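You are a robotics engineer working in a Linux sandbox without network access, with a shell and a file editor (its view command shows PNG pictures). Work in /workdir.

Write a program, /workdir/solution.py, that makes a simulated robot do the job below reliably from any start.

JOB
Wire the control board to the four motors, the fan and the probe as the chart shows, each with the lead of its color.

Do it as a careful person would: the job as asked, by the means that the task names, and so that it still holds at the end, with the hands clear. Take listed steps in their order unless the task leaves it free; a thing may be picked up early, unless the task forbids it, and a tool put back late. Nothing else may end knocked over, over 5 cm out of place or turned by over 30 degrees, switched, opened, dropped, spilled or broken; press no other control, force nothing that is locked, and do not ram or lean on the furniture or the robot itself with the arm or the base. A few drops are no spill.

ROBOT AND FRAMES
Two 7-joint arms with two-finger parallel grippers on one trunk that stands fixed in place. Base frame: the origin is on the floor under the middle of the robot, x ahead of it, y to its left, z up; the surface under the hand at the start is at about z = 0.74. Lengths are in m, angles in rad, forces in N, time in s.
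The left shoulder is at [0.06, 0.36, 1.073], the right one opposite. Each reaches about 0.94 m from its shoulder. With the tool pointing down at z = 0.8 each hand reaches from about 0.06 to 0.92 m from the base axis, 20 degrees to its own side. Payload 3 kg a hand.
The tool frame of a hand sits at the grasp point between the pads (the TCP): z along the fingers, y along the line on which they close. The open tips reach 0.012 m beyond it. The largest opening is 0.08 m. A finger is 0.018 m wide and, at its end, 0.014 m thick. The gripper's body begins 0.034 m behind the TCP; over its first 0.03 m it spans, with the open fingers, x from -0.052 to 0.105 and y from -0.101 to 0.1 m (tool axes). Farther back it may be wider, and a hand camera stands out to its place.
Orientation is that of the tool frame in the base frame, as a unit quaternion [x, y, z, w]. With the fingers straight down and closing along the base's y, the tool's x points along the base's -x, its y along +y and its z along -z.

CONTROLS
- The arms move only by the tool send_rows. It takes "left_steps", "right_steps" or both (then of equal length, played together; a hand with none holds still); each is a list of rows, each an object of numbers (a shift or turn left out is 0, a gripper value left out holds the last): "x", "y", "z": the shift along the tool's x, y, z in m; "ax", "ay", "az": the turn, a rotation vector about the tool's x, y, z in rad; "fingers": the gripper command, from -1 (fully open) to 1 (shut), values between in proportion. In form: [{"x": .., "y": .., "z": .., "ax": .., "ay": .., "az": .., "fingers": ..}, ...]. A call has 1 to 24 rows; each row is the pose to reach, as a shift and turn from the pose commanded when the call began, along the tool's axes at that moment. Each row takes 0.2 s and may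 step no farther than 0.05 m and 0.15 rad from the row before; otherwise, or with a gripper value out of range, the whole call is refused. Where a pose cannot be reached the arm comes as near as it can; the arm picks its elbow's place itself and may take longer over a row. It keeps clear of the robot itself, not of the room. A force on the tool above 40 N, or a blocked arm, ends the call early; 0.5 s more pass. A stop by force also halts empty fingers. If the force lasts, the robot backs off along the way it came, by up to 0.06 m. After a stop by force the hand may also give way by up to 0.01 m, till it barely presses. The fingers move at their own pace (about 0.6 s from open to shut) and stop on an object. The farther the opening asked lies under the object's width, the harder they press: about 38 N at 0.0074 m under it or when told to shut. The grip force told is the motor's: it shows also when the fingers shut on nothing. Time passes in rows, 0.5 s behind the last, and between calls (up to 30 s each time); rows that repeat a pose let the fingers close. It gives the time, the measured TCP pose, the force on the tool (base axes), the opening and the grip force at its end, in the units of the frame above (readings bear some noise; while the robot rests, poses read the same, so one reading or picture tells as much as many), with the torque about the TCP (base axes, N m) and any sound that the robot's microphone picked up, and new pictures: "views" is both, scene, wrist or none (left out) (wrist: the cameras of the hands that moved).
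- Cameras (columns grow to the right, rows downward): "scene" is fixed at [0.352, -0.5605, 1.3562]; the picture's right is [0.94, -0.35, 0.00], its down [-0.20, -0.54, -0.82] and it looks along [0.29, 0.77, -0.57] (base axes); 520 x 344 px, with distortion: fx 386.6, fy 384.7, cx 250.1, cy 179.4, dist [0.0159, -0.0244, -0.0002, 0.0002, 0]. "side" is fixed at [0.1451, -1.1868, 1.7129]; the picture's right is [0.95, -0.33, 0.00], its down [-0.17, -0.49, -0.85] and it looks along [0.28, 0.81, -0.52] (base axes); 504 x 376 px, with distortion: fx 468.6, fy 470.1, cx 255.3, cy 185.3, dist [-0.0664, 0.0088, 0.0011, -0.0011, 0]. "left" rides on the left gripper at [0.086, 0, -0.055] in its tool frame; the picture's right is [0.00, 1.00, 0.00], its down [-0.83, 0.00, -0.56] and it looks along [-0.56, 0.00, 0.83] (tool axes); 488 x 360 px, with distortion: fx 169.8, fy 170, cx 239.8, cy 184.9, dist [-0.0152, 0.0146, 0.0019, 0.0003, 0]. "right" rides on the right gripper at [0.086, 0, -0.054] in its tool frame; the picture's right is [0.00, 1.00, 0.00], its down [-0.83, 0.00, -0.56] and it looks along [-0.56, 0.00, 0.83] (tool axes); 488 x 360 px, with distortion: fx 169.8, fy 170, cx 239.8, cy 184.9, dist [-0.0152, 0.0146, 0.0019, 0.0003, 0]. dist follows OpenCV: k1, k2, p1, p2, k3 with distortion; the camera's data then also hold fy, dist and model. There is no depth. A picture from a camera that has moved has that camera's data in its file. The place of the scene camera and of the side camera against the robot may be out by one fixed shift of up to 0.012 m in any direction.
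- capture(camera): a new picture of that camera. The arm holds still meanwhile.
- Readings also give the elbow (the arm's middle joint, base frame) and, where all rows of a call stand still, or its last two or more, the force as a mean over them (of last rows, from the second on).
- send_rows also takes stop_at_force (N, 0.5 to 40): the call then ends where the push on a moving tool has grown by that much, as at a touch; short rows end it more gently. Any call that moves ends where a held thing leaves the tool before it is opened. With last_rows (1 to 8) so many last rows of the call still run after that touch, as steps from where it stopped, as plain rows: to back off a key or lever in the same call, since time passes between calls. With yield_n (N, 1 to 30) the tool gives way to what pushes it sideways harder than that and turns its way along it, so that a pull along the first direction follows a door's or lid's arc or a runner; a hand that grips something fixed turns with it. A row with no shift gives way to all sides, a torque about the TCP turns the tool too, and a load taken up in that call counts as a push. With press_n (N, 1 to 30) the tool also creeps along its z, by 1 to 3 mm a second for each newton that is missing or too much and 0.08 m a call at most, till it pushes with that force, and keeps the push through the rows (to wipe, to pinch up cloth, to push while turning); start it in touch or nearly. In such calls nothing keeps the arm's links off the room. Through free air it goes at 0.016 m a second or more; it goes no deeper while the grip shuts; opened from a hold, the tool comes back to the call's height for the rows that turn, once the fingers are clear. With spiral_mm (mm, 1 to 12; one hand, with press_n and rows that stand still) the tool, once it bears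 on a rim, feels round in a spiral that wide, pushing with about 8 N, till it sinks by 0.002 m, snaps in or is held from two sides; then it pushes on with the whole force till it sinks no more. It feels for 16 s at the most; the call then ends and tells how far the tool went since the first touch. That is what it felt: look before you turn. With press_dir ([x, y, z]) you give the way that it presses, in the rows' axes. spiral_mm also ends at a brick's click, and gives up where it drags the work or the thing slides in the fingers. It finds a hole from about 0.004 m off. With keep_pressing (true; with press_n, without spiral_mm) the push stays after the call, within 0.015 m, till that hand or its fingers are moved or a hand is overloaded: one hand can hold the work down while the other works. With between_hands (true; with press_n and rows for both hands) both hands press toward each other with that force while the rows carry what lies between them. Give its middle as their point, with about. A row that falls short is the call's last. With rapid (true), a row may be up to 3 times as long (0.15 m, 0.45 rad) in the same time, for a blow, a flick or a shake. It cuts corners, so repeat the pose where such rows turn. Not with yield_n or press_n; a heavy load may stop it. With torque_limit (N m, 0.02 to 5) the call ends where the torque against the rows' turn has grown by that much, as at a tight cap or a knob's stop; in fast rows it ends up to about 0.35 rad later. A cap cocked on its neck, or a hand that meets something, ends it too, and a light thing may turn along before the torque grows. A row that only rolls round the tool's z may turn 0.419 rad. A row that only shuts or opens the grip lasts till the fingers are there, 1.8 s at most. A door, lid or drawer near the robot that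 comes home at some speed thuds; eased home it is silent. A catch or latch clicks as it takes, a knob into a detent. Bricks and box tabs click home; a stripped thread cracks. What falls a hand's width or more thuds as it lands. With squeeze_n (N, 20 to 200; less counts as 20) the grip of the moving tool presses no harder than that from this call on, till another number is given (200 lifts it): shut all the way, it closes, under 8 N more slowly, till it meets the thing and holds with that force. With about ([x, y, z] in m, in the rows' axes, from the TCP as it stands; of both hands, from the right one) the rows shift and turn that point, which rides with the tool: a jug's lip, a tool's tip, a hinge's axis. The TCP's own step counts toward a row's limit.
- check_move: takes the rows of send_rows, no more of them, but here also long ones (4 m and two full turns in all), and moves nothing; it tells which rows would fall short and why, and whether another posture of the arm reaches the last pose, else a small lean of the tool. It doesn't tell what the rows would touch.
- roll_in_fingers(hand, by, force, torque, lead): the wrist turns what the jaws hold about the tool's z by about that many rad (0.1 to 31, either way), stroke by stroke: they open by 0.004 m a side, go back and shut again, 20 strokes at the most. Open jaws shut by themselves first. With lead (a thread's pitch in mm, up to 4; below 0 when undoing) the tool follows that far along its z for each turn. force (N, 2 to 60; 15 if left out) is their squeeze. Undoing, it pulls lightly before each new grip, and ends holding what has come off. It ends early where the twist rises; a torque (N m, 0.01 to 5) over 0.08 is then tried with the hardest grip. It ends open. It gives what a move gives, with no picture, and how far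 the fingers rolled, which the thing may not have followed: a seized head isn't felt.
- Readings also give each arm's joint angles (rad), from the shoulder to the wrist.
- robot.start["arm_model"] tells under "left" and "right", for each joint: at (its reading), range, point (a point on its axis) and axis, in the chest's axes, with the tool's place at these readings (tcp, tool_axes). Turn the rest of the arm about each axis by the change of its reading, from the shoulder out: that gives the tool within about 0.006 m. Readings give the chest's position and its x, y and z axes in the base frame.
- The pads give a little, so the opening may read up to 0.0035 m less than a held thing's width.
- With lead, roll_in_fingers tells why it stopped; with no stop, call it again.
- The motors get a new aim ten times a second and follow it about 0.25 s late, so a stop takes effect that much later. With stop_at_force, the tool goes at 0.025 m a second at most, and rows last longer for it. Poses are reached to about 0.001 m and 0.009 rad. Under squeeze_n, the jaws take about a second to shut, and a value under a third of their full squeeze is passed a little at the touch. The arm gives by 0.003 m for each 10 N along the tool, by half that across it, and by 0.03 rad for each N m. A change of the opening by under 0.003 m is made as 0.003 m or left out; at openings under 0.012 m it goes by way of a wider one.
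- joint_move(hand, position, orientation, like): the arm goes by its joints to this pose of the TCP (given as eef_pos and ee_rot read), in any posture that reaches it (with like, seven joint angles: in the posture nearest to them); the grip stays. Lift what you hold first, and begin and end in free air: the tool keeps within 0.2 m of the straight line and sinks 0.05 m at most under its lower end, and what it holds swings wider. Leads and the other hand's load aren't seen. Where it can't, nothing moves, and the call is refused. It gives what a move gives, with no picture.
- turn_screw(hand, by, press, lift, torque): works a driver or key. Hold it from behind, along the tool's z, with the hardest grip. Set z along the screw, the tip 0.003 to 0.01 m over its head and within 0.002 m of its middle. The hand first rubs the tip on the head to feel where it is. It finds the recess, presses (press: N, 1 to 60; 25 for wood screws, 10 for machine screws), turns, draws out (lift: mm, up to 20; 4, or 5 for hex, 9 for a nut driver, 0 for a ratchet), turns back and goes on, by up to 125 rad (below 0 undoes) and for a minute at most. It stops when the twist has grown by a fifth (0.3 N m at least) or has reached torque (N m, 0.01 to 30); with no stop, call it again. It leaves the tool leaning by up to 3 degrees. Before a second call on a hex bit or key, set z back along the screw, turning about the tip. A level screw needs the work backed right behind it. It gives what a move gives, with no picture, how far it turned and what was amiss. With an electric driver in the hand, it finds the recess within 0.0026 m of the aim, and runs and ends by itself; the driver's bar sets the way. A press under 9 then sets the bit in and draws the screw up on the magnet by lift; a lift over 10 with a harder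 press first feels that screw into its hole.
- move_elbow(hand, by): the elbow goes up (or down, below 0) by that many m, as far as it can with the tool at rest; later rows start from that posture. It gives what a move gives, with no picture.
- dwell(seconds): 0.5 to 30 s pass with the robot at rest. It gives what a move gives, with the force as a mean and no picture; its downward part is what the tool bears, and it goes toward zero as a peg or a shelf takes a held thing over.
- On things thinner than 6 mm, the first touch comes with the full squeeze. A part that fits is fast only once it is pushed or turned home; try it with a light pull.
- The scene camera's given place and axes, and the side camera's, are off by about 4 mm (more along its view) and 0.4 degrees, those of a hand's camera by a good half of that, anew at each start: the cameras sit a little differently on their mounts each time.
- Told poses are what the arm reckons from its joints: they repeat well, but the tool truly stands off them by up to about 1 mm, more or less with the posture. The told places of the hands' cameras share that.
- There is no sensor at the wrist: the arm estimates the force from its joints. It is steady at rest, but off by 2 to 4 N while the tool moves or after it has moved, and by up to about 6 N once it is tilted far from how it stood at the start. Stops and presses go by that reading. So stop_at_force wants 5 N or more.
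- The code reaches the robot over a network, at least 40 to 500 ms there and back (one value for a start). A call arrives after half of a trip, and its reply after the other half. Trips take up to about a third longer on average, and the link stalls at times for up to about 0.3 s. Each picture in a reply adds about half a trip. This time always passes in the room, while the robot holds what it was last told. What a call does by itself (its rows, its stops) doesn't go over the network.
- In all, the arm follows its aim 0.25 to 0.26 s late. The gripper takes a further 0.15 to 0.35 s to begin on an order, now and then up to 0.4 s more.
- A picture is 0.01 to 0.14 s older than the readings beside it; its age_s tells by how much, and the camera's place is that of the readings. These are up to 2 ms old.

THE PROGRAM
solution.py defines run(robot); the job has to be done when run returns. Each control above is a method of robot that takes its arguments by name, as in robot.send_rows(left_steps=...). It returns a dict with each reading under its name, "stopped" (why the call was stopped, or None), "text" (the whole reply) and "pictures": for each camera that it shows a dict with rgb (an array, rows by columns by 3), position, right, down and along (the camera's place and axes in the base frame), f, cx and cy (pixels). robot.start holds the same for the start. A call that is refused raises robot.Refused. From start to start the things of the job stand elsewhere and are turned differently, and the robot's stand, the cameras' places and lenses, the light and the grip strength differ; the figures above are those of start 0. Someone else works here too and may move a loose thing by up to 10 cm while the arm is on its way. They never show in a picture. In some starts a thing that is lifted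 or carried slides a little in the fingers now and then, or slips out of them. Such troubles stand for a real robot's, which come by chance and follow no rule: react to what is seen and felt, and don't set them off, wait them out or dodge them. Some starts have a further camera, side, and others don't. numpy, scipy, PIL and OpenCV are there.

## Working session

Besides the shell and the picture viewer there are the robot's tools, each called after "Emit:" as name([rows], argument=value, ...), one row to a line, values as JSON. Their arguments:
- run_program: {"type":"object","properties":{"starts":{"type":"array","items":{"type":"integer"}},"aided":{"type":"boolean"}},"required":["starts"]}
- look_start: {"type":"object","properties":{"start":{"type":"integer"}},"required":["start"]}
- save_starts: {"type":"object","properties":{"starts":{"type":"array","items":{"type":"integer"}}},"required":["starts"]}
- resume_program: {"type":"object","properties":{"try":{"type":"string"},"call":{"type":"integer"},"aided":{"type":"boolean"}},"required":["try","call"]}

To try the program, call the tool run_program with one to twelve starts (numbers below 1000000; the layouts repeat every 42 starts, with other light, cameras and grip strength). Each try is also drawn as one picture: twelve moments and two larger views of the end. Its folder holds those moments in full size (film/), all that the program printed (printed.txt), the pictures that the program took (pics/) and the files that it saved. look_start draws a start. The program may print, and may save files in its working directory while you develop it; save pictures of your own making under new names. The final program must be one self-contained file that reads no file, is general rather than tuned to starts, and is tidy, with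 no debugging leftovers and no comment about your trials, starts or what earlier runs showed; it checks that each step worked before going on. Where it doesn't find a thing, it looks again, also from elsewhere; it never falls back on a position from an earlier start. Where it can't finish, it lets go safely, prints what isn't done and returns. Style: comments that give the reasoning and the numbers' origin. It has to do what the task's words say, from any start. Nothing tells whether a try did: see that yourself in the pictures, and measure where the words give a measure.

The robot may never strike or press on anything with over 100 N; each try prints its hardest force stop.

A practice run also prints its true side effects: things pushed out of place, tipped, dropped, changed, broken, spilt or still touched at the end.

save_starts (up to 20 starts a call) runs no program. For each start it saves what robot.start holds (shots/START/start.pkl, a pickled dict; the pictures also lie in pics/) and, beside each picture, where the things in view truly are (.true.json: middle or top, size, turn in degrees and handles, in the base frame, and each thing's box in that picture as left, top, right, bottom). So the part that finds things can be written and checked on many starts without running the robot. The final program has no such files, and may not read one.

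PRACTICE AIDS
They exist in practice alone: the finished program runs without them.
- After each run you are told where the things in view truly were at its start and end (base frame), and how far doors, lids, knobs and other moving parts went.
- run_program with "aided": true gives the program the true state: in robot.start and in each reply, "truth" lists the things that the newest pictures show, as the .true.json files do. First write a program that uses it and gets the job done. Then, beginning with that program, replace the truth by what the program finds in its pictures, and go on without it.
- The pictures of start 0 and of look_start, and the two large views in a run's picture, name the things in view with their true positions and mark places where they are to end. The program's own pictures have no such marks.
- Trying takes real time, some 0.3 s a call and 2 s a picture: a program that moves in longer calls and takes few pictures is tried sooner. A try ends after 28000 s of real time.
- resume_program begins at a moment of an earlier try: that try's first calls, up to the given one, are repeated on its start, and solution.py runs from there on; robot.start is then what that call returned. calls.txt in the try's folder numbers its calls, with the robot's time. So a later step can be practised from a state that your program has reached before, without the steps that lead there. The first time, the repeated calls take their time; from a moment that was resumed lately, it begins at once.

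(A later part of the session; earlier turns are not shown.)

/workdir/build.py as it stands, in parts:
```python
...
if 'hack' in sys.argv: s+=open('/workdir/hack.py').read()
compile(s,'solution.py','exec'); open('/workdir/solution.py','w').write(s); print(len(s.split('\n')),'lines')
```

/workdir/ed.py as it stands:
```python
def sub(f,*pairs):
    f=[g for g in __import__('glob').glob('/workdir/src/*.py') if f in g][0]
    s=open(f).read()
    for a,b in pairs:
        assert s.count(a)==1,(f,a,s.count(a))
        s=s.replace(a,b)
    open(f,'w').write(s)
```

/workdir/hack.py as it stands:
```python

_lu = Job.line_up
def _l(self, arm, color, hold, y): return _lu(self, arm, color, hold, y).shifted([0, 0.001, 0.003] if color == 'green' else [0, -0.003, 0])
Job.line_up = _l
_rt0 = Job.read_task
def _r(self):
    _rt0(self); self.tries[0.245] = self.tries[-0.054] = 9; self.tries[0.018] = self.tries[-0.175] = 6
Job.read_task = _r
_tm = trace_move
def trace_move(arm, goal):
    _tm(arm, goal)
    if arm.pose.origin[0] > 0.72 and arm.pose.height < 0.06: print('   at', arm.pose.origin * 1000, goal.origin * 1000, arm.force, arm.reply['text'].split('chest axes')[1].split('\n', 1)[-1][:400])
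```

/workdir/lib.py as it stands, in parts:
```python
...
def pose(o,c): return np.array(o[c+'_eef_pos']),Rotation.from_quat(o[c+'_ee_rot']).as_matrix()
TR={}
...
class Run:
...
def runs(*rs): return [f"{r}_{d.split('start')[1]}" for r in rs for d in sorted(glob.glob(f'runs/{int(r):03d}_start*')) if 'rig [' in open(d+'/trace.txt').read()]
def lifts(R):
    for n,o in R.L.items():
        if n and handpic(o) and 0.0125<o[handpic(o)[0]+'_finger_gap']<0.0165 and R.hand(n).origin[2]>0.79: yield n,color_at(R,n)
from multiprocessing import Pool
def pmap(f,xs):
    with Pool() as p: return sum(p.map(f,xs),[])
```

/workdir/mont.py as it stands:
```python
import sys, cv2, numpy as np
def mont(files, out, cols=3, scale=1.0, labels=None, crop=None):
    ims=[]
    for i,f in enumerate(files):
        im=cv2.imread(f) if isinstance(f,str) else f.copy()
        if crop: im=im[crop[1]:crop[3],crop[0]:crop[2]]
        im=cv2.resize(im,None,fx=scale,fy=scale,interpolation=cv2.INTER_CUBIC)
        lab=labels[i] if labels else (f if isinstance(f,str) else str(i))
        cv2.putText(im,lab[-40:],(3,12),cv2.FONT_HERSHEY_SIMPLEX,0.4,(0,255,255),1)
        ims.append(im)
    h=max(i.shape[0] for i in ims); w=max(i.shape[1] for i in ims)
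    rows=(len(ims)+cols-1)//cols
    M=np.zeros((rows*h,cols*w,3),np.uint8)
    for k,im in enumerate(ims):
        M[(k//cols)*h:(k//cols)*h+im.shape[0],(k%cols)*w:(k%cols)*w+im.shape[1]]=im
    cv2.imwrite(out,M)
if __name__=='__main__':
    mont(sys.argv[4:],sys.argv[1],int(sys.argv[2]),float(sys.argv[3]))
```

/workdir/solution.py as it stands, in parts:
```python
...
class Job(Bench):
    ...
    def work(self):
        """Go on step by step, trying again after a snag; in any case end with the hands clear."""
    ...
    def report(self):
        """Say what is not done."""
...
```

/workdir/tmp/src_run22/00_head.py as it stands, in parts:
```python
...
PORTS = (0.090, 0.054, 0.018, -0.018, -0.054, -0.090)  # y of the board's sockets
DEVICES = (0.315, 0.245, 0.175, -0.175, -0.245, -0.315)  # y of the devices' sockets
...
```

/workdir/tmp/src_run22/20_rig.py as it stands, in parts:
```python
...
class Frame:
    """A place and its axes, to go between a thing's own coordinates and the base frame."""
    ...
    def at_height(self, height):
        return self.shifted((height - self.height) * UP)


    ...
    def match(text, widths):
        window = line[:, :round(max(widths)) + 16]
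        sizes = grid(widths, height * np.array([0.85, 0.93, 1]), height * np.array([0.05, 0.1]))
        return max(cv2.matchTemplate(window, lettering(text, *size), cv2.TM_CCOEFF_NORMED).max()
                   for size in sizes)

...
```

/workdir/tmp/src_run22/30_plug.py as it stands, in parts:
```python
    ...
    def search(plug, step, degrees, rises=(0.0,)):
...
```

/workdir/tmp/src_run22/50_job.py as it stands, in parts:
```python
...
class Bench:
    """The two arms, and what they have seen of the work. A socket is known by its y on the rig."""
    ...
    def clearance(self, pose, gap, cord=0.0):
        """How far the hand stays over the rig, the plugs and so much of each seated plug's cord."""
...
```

View /workdir/tmp/m.png

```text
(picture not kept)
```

```bash
cd /workdir && cat > t_stiff.py <<'E'
from lib import *
TR['on']=0
def one(name):
    R=Run(name); out=[]; seated=set(); y=None
    B=Bench.__new__(Bench); B.rig=R.rig; B.probe=-0.315; B.loose=[]; B.seated=seated
    lines=R.T.split('\n')
    for i,l in enumerate(lines):
        m=re.match(r'\[(\d+)\] CONNECT (\w+) (\S+) (\w+)',l)
        if m: y=min(PORTS+DEVICES,key=lambda k:abs(k-float(m.group(3)))); arm=m.group(4)
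        if re.match(r'\[\d+\] push \d+ True',l): seated.add(y)
        m=re.match(r'\[(\d+)\] grip (\w+) (\S+)',l)
        if m:
            n=int(m.group(1))+2; o=R.L[n]; p,Rm=pose(o,arm); a=Rotation.from_matrix(Rm@np.diag([-1,1,-1])).as_euler('ZYX')
            h=Frame(p,a[0],-a[1],a[2]); g=h.at_height(0.018 if m.group(2)=='True' else 0.0125); gap=o[arm+'_finger_gap']
            first=next((c for c in (0.01,0.02,0.03,0.04,0.05,0.06) if B.clearance(g,gap,c)<0),None)
            rest=[]
            for k in lines[i+1:]:
                if 'CONNECT' in k: break
                if 'Trying' in k or re.search('push \d+ True',k) or 'pop' in k: rest.append(k.split('] ',1)[1][:50])
            if first or any('came down' in r for r in rest): out.append((first or 1,name,n,m.group(2),m.group(3),round(h.height*1000),rest[:1]))
    return out
for r in sorted(pmap(one,runs(17,18,21,22))): print(*r)
E
python t_stiff.py 2>&1 | grep -v Warn
```

```text
  if 'Trying' in k or re.search('push \d+ True',k) or 'pop' in k: rest.append(k.split('] ',1)[1][:50])
0.01 17_19 176 True 0.25 20 ['push 16 True [ 9.4  0.8 -0.3]']
0.01 17_27 229 False 2.03 16 []
0.01 17_34 242 True 0.25 18 ['push 30 True [ 9.6 -0.1 -0.1]']
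0.01 18_123456 127 False 1.76 13 []
0.01 18_38 273 True 0.95 22 ['Trying again: the plug does not go in.']
0.01 18_73 261 True 0.34 19 ['push 30 True [ 9.8 -0.  -0. ]']
0.01 18_78 63 True 0.5 31 ['Trying again: the fingers came down on something.']
0.01 18_78 156 True 0.0 18 ['push 16 True [ 9.5  0.  -0. ]']
0.01 18_78 171 True 0.0 31 ['Trying again: the fingers came down on something.']
0.01 21_134 66 True 0.0 17 ['push 30 True [8.7 0.1 0.7]']
0.01 21_178 108 True 0.0 19 ['push 30 True [10.6 -0.4 -0.1]']
0.01 21_222 171 True 0.0 17 ['push 16 True [ 9.  -0.3  0.8]']
0.01 21_309 81 True 0.0 18 ['push 30 True [ 9.6  0.1 -0.2]']
0.01 21_309 225 True 0.95 17 ['push 16 True [ 8.6 -0.4  0.6]']
0.01 21_44 235 True 0.0 18 ['push 30 True [ 9.9  0.1 -0.3]']
0.01 22_115 172 True 0.6 19 ['push 30 True [10.  -0.2  0.4]']
0.01 22_149 177 True 0.25 18 ['push 16 True [8.3 0.1 0.3]']
0.01 22_216 227 True 0.0 20 ['push 30 True [ 9.4 -0.3 -0.2]']
0.01 22_372 66 True 0.5 31 ['Trying again: the fingers came down on something.']
0.01 22_372 154 True 0.0 18 ['push 30 True [9.3 0.7 0.5]']
0.01 22_372 170 True 0.0 32 ['Trying again: the fingers came down on something.']
0.01 22_4203 205 True 1.18 21 []
0.01 22_500000 175 True 0.0 19 ['push 30 True [10.   0.6 -0.2]']
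0.01 22_8409 206 True 0.1 19 ['push 30 True [9.2 0.4 0.6]']
0.02 17_27 69 True 0.0 18 ['push 30 True [11.1 -0.3  0.4]']
0.02 17_27 243 True 0.0 18 ['push 30 True [ 9.  -0.1  0.6]']
0.02 17_32 181 True 0.0 19 ['push 28 True [-3.6  1.7  2.5]']
0.02 21_309 129 True 0.0 16 ['push 30 True [ 7.6 -0.5  0. ]']
0.03 17_29 141 True 1.38 17 ['push 16 True [9.  0.2 0.1]']
0.03 21_134 146 True 0.45 19 []
0.04 17_19 229 False 4.26 13 []
0.04 17_20 146 True 0.25 18 ['push 30 True [ 9.1 -0.1  0.1]']
0.04 17_21 141 True 0.59 18 ['push 30 True [ 9.5  0.  -0.7]']
0.04 17_28 73 True 0.35 16 ['push 16 True [ 9.4 -0.1  0.6]']
0.04 18_1001 94 False 1.64 13 []
0.04 18_39 66 True 0.6 18 ['push 30 True [7.5 0.2 0.8]']
0.04 18_5040 93 True 0.1 19 ['push 30 True [ 8.9 -0.   0.6]']
0.04 21_178 166 False 1.44 15 []
0.04 22_4203 92 False 1.6 17 []
0.04 22_8409 221 True 0.6 18 ['push 30 True [ 8.8 -0.6  0.9]']
0.05 17_19 138 False 1.64 17 []
0.05 17_19 191 False 4.26 13 []
0.05 17_19 210 False 4.26 13 []
0.05 17_20 66 True 1.38 18 ['push 16 True [ 8.7 -0.4 -0.5]']
0.05 17_20 162 True 0.0 18 ['push 30 True [9.7 0.2 0.5]']
0.05 17_21 78 False 1.48 16 []
0.05 17_21 124 True 1.0 19 ['push 30 True [ 9.7 -0.2  0.4]']
0.05 17_25 127 False 1.44 15 []
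0.05 17_25 144 False 1.44 15 []
0.05 17_25 161 False 1.48 14 []
0.05 17_27 213 True 0.0 18 ['push 30 True [ 9.  -0.4  0.9]']
0.05 17_29 96 True 0.5 18 ['push 30 True [ 9.1 -0.3  0.3]']
0.05 17_32 202 True 0.25 19 ['push 16 True [ 9.  -0.1  0.3]']
0.05 17_32 219 True 0.0 18 ['push 30 True [ 9.4 -0.2  0.6]']
0.05 17_33 125 True 0.0 19 ['push 30 True [ 9.8 -0.4 -0.3]']
0.05 17_33 152 True 3.6 30 ['Trying again: the fingers came down on something.']
0.05 17_33 182 True 0.0 19 ['push 16 True [ 9.7 -0.1  0.3]']
0.05 17_34 136 True 0.0 18 ['push 30 True [ 9.   0.3 -0.4]']
0.05 18_1001 108 True 0.5 17 ['push 16 True [ 7.6 -0.3  0.2]']
0.05 18_123456 52 False 1.44 17 []
0.05 18_123456 81 True 0.0 18 ['push 30 True [ 9.7 -0.1  0.6]']
0.05 18_123456 225 True 0.6 18 ['push 30 True [8.7 0.1 0. ]']
0.05 18_3047 63 False 1.44 15 []
0.05 18_38 62 False 1.44 15 []
0.05 18_38 170 False 1.44 16 []
0.05 18_38 184 True 0.0 19 ['push 16 True [8.8 0.4 0.9]']
0.05 18_38 235 False 4.18 14 []
0.05 18_38 254 False 4.22 13 []
0.05 18_38 362 False 1.6 14 []
0.05 18_39 117 False 1.64 13 []
0.05 18_39 133 True 0.0 17 ['push 16 True [9.7 0.7 1. ]']
0.05 18_39 147 False 1.6 14 []
0.05 18_39 212 True 0.0 17 ['push 16 True [7.9 0.8 0.9]']
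0.05 18_5040 143 True 0.0 17 ['push 30 True [10.7 -0.3 -0.2]']
0.05 18_56 94 True 0.0 19 ['push 30 True [ 9.4 -0.1 -0.2]']
0.05 18_73 158 True 1.0 19 ['Trying again: the plug did not get to its socket.']
0.05 18_73 177 False 1.44 15 []
0.05 18_77785 66 True 0.25 18 ['push 30 True [ 9.8 -0.  -0.5]']
0.05 18_78 180 False 1.88 17 []
0.05 18_78 225 True 3.0 17 []
0.05 21_178 135 False 1.68 16 []
0.05 21_178 151 True 0.25 18 ['push 30 True [9.2 0.2 0. ]']
0.05 21_222 125 False 1.48 16 []
0.05 21_265 112 True 0.0 18 ['push 30 True [ 9.8 -0.2  0.3]']
0.05 21_265 189 True 0.1 18 ['push 30 True [ 9.4  0.1 -0.5]']
0.05 21_265 237 False 1.6 17 []
0.05 21_309 98 False 1.6 12 []
0.05 21_353 66 True 0.95 19 ['push 30 True [ 9.  -0.3  0.9]']
0.05 21_44 205 False 1.48 17 []
0.05 21_44 219 True 0.0 18 ['push 30 True [9.5 0.2 0.1]']
0.05 21_89 180 True 0.0 18 ['push 30 True [ 9.5 -0.6  0.8]']
0.05 21_905 62 False 1.44 15 []
0.05 22_115 157 True 1.35 18 ['push 16 True [10.5 -0.  -0.1]']
0.05 22_12617 62 True 0.95 21 ['push 16 True [7.6 0.4 0.6]']
0.05 22_149 65 True 0.95 18 ['push 30 True [9.4 0.1 0.4]']
0.05 22_21020 144 True 0.25 17 ['push 30 True [ 8.4 -0.8 -0. ]']
0.05 22_21020 162 True 0.0 18 ['push 16 True [ 8.6 -0.   1.1]']
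0.05 22_216 80 True 0.6 18 ['push 30 True [ 8.9 -0.3  0.3]']
0.05 22_308 97 True 0.0 19 ['push 30 True [ 9.5 -0.2  0.2]']
0.05 22_372 179 False 2.0 17 []
0.05 22_372 224 True 3.0 18 []
0.05 22_42028 66 True 0.0 18 ['push 30 True [9.3 0.  0.6]']
0.05 22_4203 111 True 0.0 20 ['push 16 True [ 9.1  0.3 -0.3]']
0.05 22_4203 223 False 1.76 13 []
0.05 22_500000 49 True 0.0 19 ['push 30 True [ 9.5  0.5 -0.2]']
0.05 22_500000 191 True 0.25 19 ['push 30 True [ 8.4 -0.1  0.9]']
0.05 22_500000 208 True 0.0 18 ['push 30 True [10.  -0.1  0.2]']
0.05 22_8409 49 True 0.1 17 ['push 30 True [10.7 -0.2 -0.4]']
0.05 22_8409 65 False 1.44 14 []
0.05 22_8409 239 False 1.68 17 []
0.06 17_19 267 True 0.0 18 ['push 30 True [ 9.4  0.6 -0.1]']
0.06 17_20 192 True 0.0 18 ['push 30 True [ 8.9 -0.4  0.3]']
0.06 17_21 170 True 0.0 17 ['push 16 True [9.  0.2 0.2]']
0.06 17_22 127 True 0.0 18 ['push 30 True [10.9 -0.3 -0.3]']
0.06 17_24 110 True 0.1 17 ['push 30 True [ 9.6 -1.3  0.5]']
0.06 17_24 156 True 0.0 19 ['push 30 True [ 9.  -0.2  1.1]']
0.06 17_25 209 True 0.0 18 ['push 16 True [10.1  0.3 -0.3]']
0.06 17_28 209 True 0.0 17 ['push 16 True [9.2 0.  0.2]']
0.06 17_32 49 True 0.0 18 ['push 16 True [8.7 0.2 0.7]']
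0.06 17_33 96 True 0.12 19 ['push 16 True [ 9.6 -0.7  0.1]']
0.06 17_34 119 False 1.44 14 []
0.06 17_34 196 True 0.0 18 ['push 30 True [ 9.9 -0.   0.1]']
0.06 18_1001 233 True 0.0 18 ['push 30 True [11.   0.1 -0. ]']
0.06 18_123456 208 True 0.0 18 ['push 30 True [ 9.8 -0.6 -0.1]']
0.06 18_2023 64 True 0.25 18 ['push 16 True [ 9.7 -0.4 -0.1]']
0.06 18_2023 208 True 0.0 18 ['push 30 True [ 9.1 -0.2  0.6]']
0.06 18_38 201 False 1.52 14 []
0.06 18_5040 110 True 2.5 16 ['Trying again: the plug has slid in the fingers.']
0.06 18_5040 128 False 1.44 15 []
0.06 18_73 110 True 0.0 18 ['push 30 True [ 9.3  0.6 -0. ]']
0.06 18_73 125 False 1.44 17 []
0.06 18_77785 125 True 0.0 18 ['push 30 True [9.7 0.  0.6]']
0.06 18_78 195 True 0.0 17 ['push 30 True [ 9.5 -0.3  0.6]']
0.06 21_178 217 True 0.0 19 ['push 30 True [10.7 -0.2 -0.1]']
0.06 21_309 147 True 0.0 16 ['push 16 True [10.  -0.1 -0.1]']
0.06 21_397 181 True 0.0 19 ['push 16 True [8.4 0.2 1.1]']
0.06 21_442 127 True 0.0 18 ['push 30 True [10.1 -0.4 -0.1]']
0.06 21_486 157 True 0.0 18 ['push 16 True [9.5 0.2 0.4]']
0.06 21_89 81 False 1.44 16 []
0.06 22_115 109 True 0.0 18 ['push 30 True [ 8.7 -0.1  0.3]']
0.06 22_115 125 False 1.44 16 []
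0.06 22_21020 64 True 1.62 17 ['push 30 True [ 9.7  0.2 -0.9]']
0.06 22_21020 194 True 0.0 17 ['push 30 True [10.3  0.2  0.4]']
0.06 22_216 189 True 0.6 21 ['Trying again: another cord is caught between the f']
0.06 22_372 194 True 0.0 18 ['push 30 True [ 9.2 -0.   1.1]']
0.06 22_42028 111 True 0.0 19 ['push 30 True [ 9.8 -0.2  0.4]']
0.06 22_42028 191 True 0.0 18 ['push 30 True [ 9.  -0.3  0.4]']
0.06 22_4203 141 False 1.44 16 []
0.06 22_4203 265 True 2.75 18 ['Trying again: another cord is caught between the f']
1 18_3047 227 True 0.6 31 ['Trying again: the fingers came down on something.']
1 18_3047 235 True 0.6 31 ['Trying again: the fingers came down on something.']
1 18_3047 243 True 0.6 31 ['Trying again: the fingers came down on something.']
1 18_3047 252 True 0.6 31 ['Trying again: the fingers came down on something.']
1 18_3047 260 True 0.6 31 ['Trying again: the fingers came down on something.']
1 18_3047 269 True 0.6 31 ['Trying again: the fingers came down on something.']
1 18_3047 277 True 0.6 31 ['Trying again: the fingers came down on something.']
1 18_38 354 True 0.6 31 ['Trying again: the fingers came down on something.']
```

```bash
cd /workdir && python build.py final && python - <<'E'
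import ast,re,collections
s=open('solution.py').read(); t=ast.parse(s)
names=collections.Counter(re.findall(r'[A-Za-z_]\w*',re.sub(r'""".*?"""|#[^\n]*','',s,flags=re.S)))
defs=set()
for n in ast.walk(t):
    if isinstance(n,(ast.FunctionDef,ast.ClassDef)): defs.add(n.name)
    if isinstance(n,ast.alias): defs.add(n.asname or n.name)
    if isinstance(n,ast.Name) and isinstance(n.ctx,ast.Store): defs.add(n.id)
    if isinstance(n,ast.Attribute) and isinstance(n.ctx,ast.Store): defs.add(n.attr)
print('used once:',[d for d in defs if names[d]<2])
for f in ast.walk(t):
    if isinstance(f,ast.FunctionDef):
        st={n.id for n in ast.walk(f) if isinstance(n,ast.Name) and isinstance(n.ctx,ast.Store)}|{a.arg for a in f.args.args}
        ld={n.id for n in ast.walk(f) if isinstance(n,ast.Name) and not isinstance(n.ctx,ast.Store)}
        if st-ld-{'_'}: print(f.name,st-ld-{'_'})
print(max(map(len,s.split('\n'))))
E
grep -nE "trace|open\(|pickle|truth|print\(|TODO|trial|start [0-9]" solution.py; sed -n 1,100p solution.py
```

```text
1494 lines
used once: ['run']
100
1473:                    print(f"Trying again: {snag}.")
1487:        print(f"Not done: {'; '.join(undone)}." if undone else "All leads are plugged in.")
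"""Wire a control board to four motors, a fan and a probe as the chart behind them shows.

All seeing is done with the hand cameras. The chart and the labels over the sockets tell which
lead goes where. The leads lie tangled, so they are wired one by one, the topmost first. Each plug
is looked at from three sides, taken from above, measured in the fingers against its socket and
pushed in till it snaps. A plug that is covered, turned away or beyond one arm's reach is first
laid on a bare spot. At the end every plug is looked at in its socket.

Lengths are in m, angles in rad, forces in N.
"""
from collections import Counter, defaultdict, namedtuple
from contextlib import suppress
from functools import cached_property
from itertools import combinations, pairwise, permutations

import cv2
import numpy as np
from scipy import ndimage
from scipy.optimize import least_squares, linear_sum_assignment
from scipy.spatial.transform import Rotation

UP = np.array([0.0, 0.0, 1.0])

# The bench, and the rig (board and devices on their plank), measured in rectified close-ups.
# The rig's frame: origin on the socket face in the middle of the board, at socket height;
# x into the face, y to the left, z up.
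TABLE_ABOUT = 0.74  # from the robot's description
BENCH_DEPTH = 0.32  # the bench ends a little farther than this in front of the sockets
SOCKET_HEIGHT = 0.030
SOCKET_RIM = (0.0124, 0.0090)  # the thin bright rim round each socket
PORTS = (0.090, 0.054, 0.018, -0.018, -0.054, -0.090)  # y of the board's sockets
DEVICES = (0.315, 0.245, 0.175, -0.175, -0.245, -0.315)  # y of the devices' sockets
GROUPS = (DEVICES[:3], PORTS, DEVICES[3:])  # sockets that fit into one close picture
LABEL_RISE = 0.0176  # a label's middle over its socket
PORT_LABEL, DEVICE_LABEL = (0.017, 0.0068), (0.021, 0.0068)  # half sizes
FACE_PIXEL = 0.0002  # a quarter of what a hand camera resolves on the socket face
PCB_SIZE, PCB_MIDDLE = (0.218, 0.072), (0.044, 0.0, 0.023)
PLANK_FRONT, PLANK_HALF = -0.008, 0.365
PROBE_TOP = 0.072  # the rig's tallest part
RIG_BOX = ([0.0, -PLANK_HALF, -SOCKET_HEIGHT], [0.1, PLANK_HALF, PROBE_TOP])
NAMES = ("X", "Y", "Z", "E", "FAN", "PROBE")
CHART_NAMES = ("X MOTOR", "Y MOTOR", "Z MOTOR", "E MOTOR", "FAN", "PROBE")
CHART_COLUMNS = ((-1.17, -0.55), NAMES), ((0.55, 1.19), CHART_NAMES)  # in widths of a color cell

# Colors, once a picture is scaled so that the bench top reads TABLE_RGB:
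# hue and its tolerance in degrees, and the saturation half way between bench or wood and plastic.
TABLE_RGB = np.array([0.90, 1.0, 1.065], np.float32)
HUES = {"red": (3, 11, 0.52), "orange": (24, 10, 0.60), "yellow": (46, 11, 0.60),
        "green": (128, 38, 0.30), "blue": (214, 14, 0.52)}
DULL_BLUE = (218, 18, 0.34)  # a blue plug's top under the hand; the bench stays below 0.26
COLORS = (*HUES, "white")

# A lead, measured in close-ups. A plug's frame: origin in the middle of its body, x to the nose.
BODY = np.array([0.014, 0.008, 0.007])  # half sizes
EDGE_ROUNDING = 0.0003  # the rounded edges pull the outline in by this much
NOSE_LENGTH = 0.009
TIP = BODY[0] + NOSE_LENGTH
SLEEVE_END = -0.025  # where the cord leaves the black sleeve
NOSE_BOX = ([BODY[0], -0.005, -0.003], [TIP - 0.0003, 0.005, 0.003])
SLEEVE_BOX = ([SLEEVE_END - 0.01, -0.004, -0.003], [-BODY[0], 0.004, 0.003])  # with 1 cm of cord
CORD_LENGTH, CORD_RADIUS = 0.42, 0.002

# The hand. Sizes are from the robot's description, or measured in its own camera's pictures.
PAD_CORNER = (0.0098, 0.0089, -0.0053)  # tool frame; y counts from the pad's gripping face
FINGER_ROW = 222  # the fingertips begin past this row of the hand's picture
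LEAN = np.radians(15)  # fingers that lean this much toward the rig reach 5 cm farther
ELBOW_TWIST = -0.2  # the third joint; below zero the elbow leans inward
GRIP = np.array([-0.0035, 0.0, 0.011])  # the TCP on a plug; the tips end over cords on the bench
GRIP_LIMITS = ([-0.0125, -0.003, 0.005], [0.0015, 0.003, 0.017])  # the pads still lie on its body

# Heights of the TCP over the bench.
TIPS_CLEAR = 0.0125  # the fingertips just clear it
CARRY_HEIGHT = 0.066  # a held plug clears the seated ones by 10 mm
HOVER = 0.088  # the fingers clear seated plugs, the hand's body clears the rig
OVER_RIG = 0.125  # the fingers clear the probe

# Openings of the fingers. The pads give, so a grip reads about 1 mm under the true width.
WIDE_OPEN = 0.08
SET_FREE = 0.04  # a plug that its cord swings round cannot jam in this opening
AROUND_PLUG = 0.023  # 3.5 mm to spare on each side, too little for a cord
AROUND_CORD = 0.014
PLUG_GAPS = (0.0143, 0.0162)  # on a plug's width and nothing else
ON_SIDE_GAPS = (0.0123, 0.0143)  # on its height
EMPTY = 0.0015  # a cord still reads 0.0025

# Forces. The arm's estimate is off by up to 4 N, and plugs take 5 to 25 N to go in or come out.
TOUCH = 8
PUSHES = (16, 30, 30)

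# Scores of a plug in a picture. Its body alone gives up to 0.55; sleeve, nose and cord the rest.
SURE, FAIR, FAINT, COVERED = 0.65, 0.5, 0.4, 0.3

MOST_TRIES = 12  # for one socket; laying its plug elsewhere counts as a try
MOST_STEPS = 72  # six for each socket


# ---------------------------------------------------------------------------- geometry, pictures
def unit(angle):
    """The level direction at that bearing."""
    return np.array([np.cos(angle), np.sin(angle), 0.0])
```

```bash
cd /workdir && python - <<'E'
from ed import sub
sub('job',('''    job.work()
    job.report()
''','''    try:
        job.work()
    finally:
        job.report()
'''))
E
python build.py final && cp solution.py tmp/final_run23.py && tail -42 solution.py
```

```text
1496 lines
        if choice:
            self.tries[choice[1]] += 1
            self.connect(*choice)
            self.let_go(self.busy)
        count = len(self.seated)
        if not choice or any(arm.heard_pop for arm in self.arms):
            for arm in self.arms:
                arm.heard_pop = False
            self.check()
        return bool(choice) or len(self.seated) < count

    def work(self):
        """Go on step by step, trying again after a snag; in any case end with the hands clear."""
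        try:
            for _ in range(MOST_STEPS):
                try:
                    if not self.step():
                        break
                except Snag as snag:
                    print(f"Trying again: {snag}.")
                    with suppress(Snag):
                        self.let_go(self.busy)
        finally:
            with suppress(Snag):
                self.let_go(self.busy)
                self.take(None)

    def report(self):
        """Say what is not done."""
        undone = [f"the {color} lead is not home in {self.names[y]}"
                  for y, color in self.wanted.items() if y not in self.seated or y in self.doubts]
        if not self.wanted:
            undone = ["nothing is wired, as the chart or the sockets could not be read"]
        print(f"Not done: {'; '.join(undone)}." if undone else "All leads are plugged in.")


def run(robot):
    job = Job(robot)
    try:
        job.work()
    finally:
        job.report()
```

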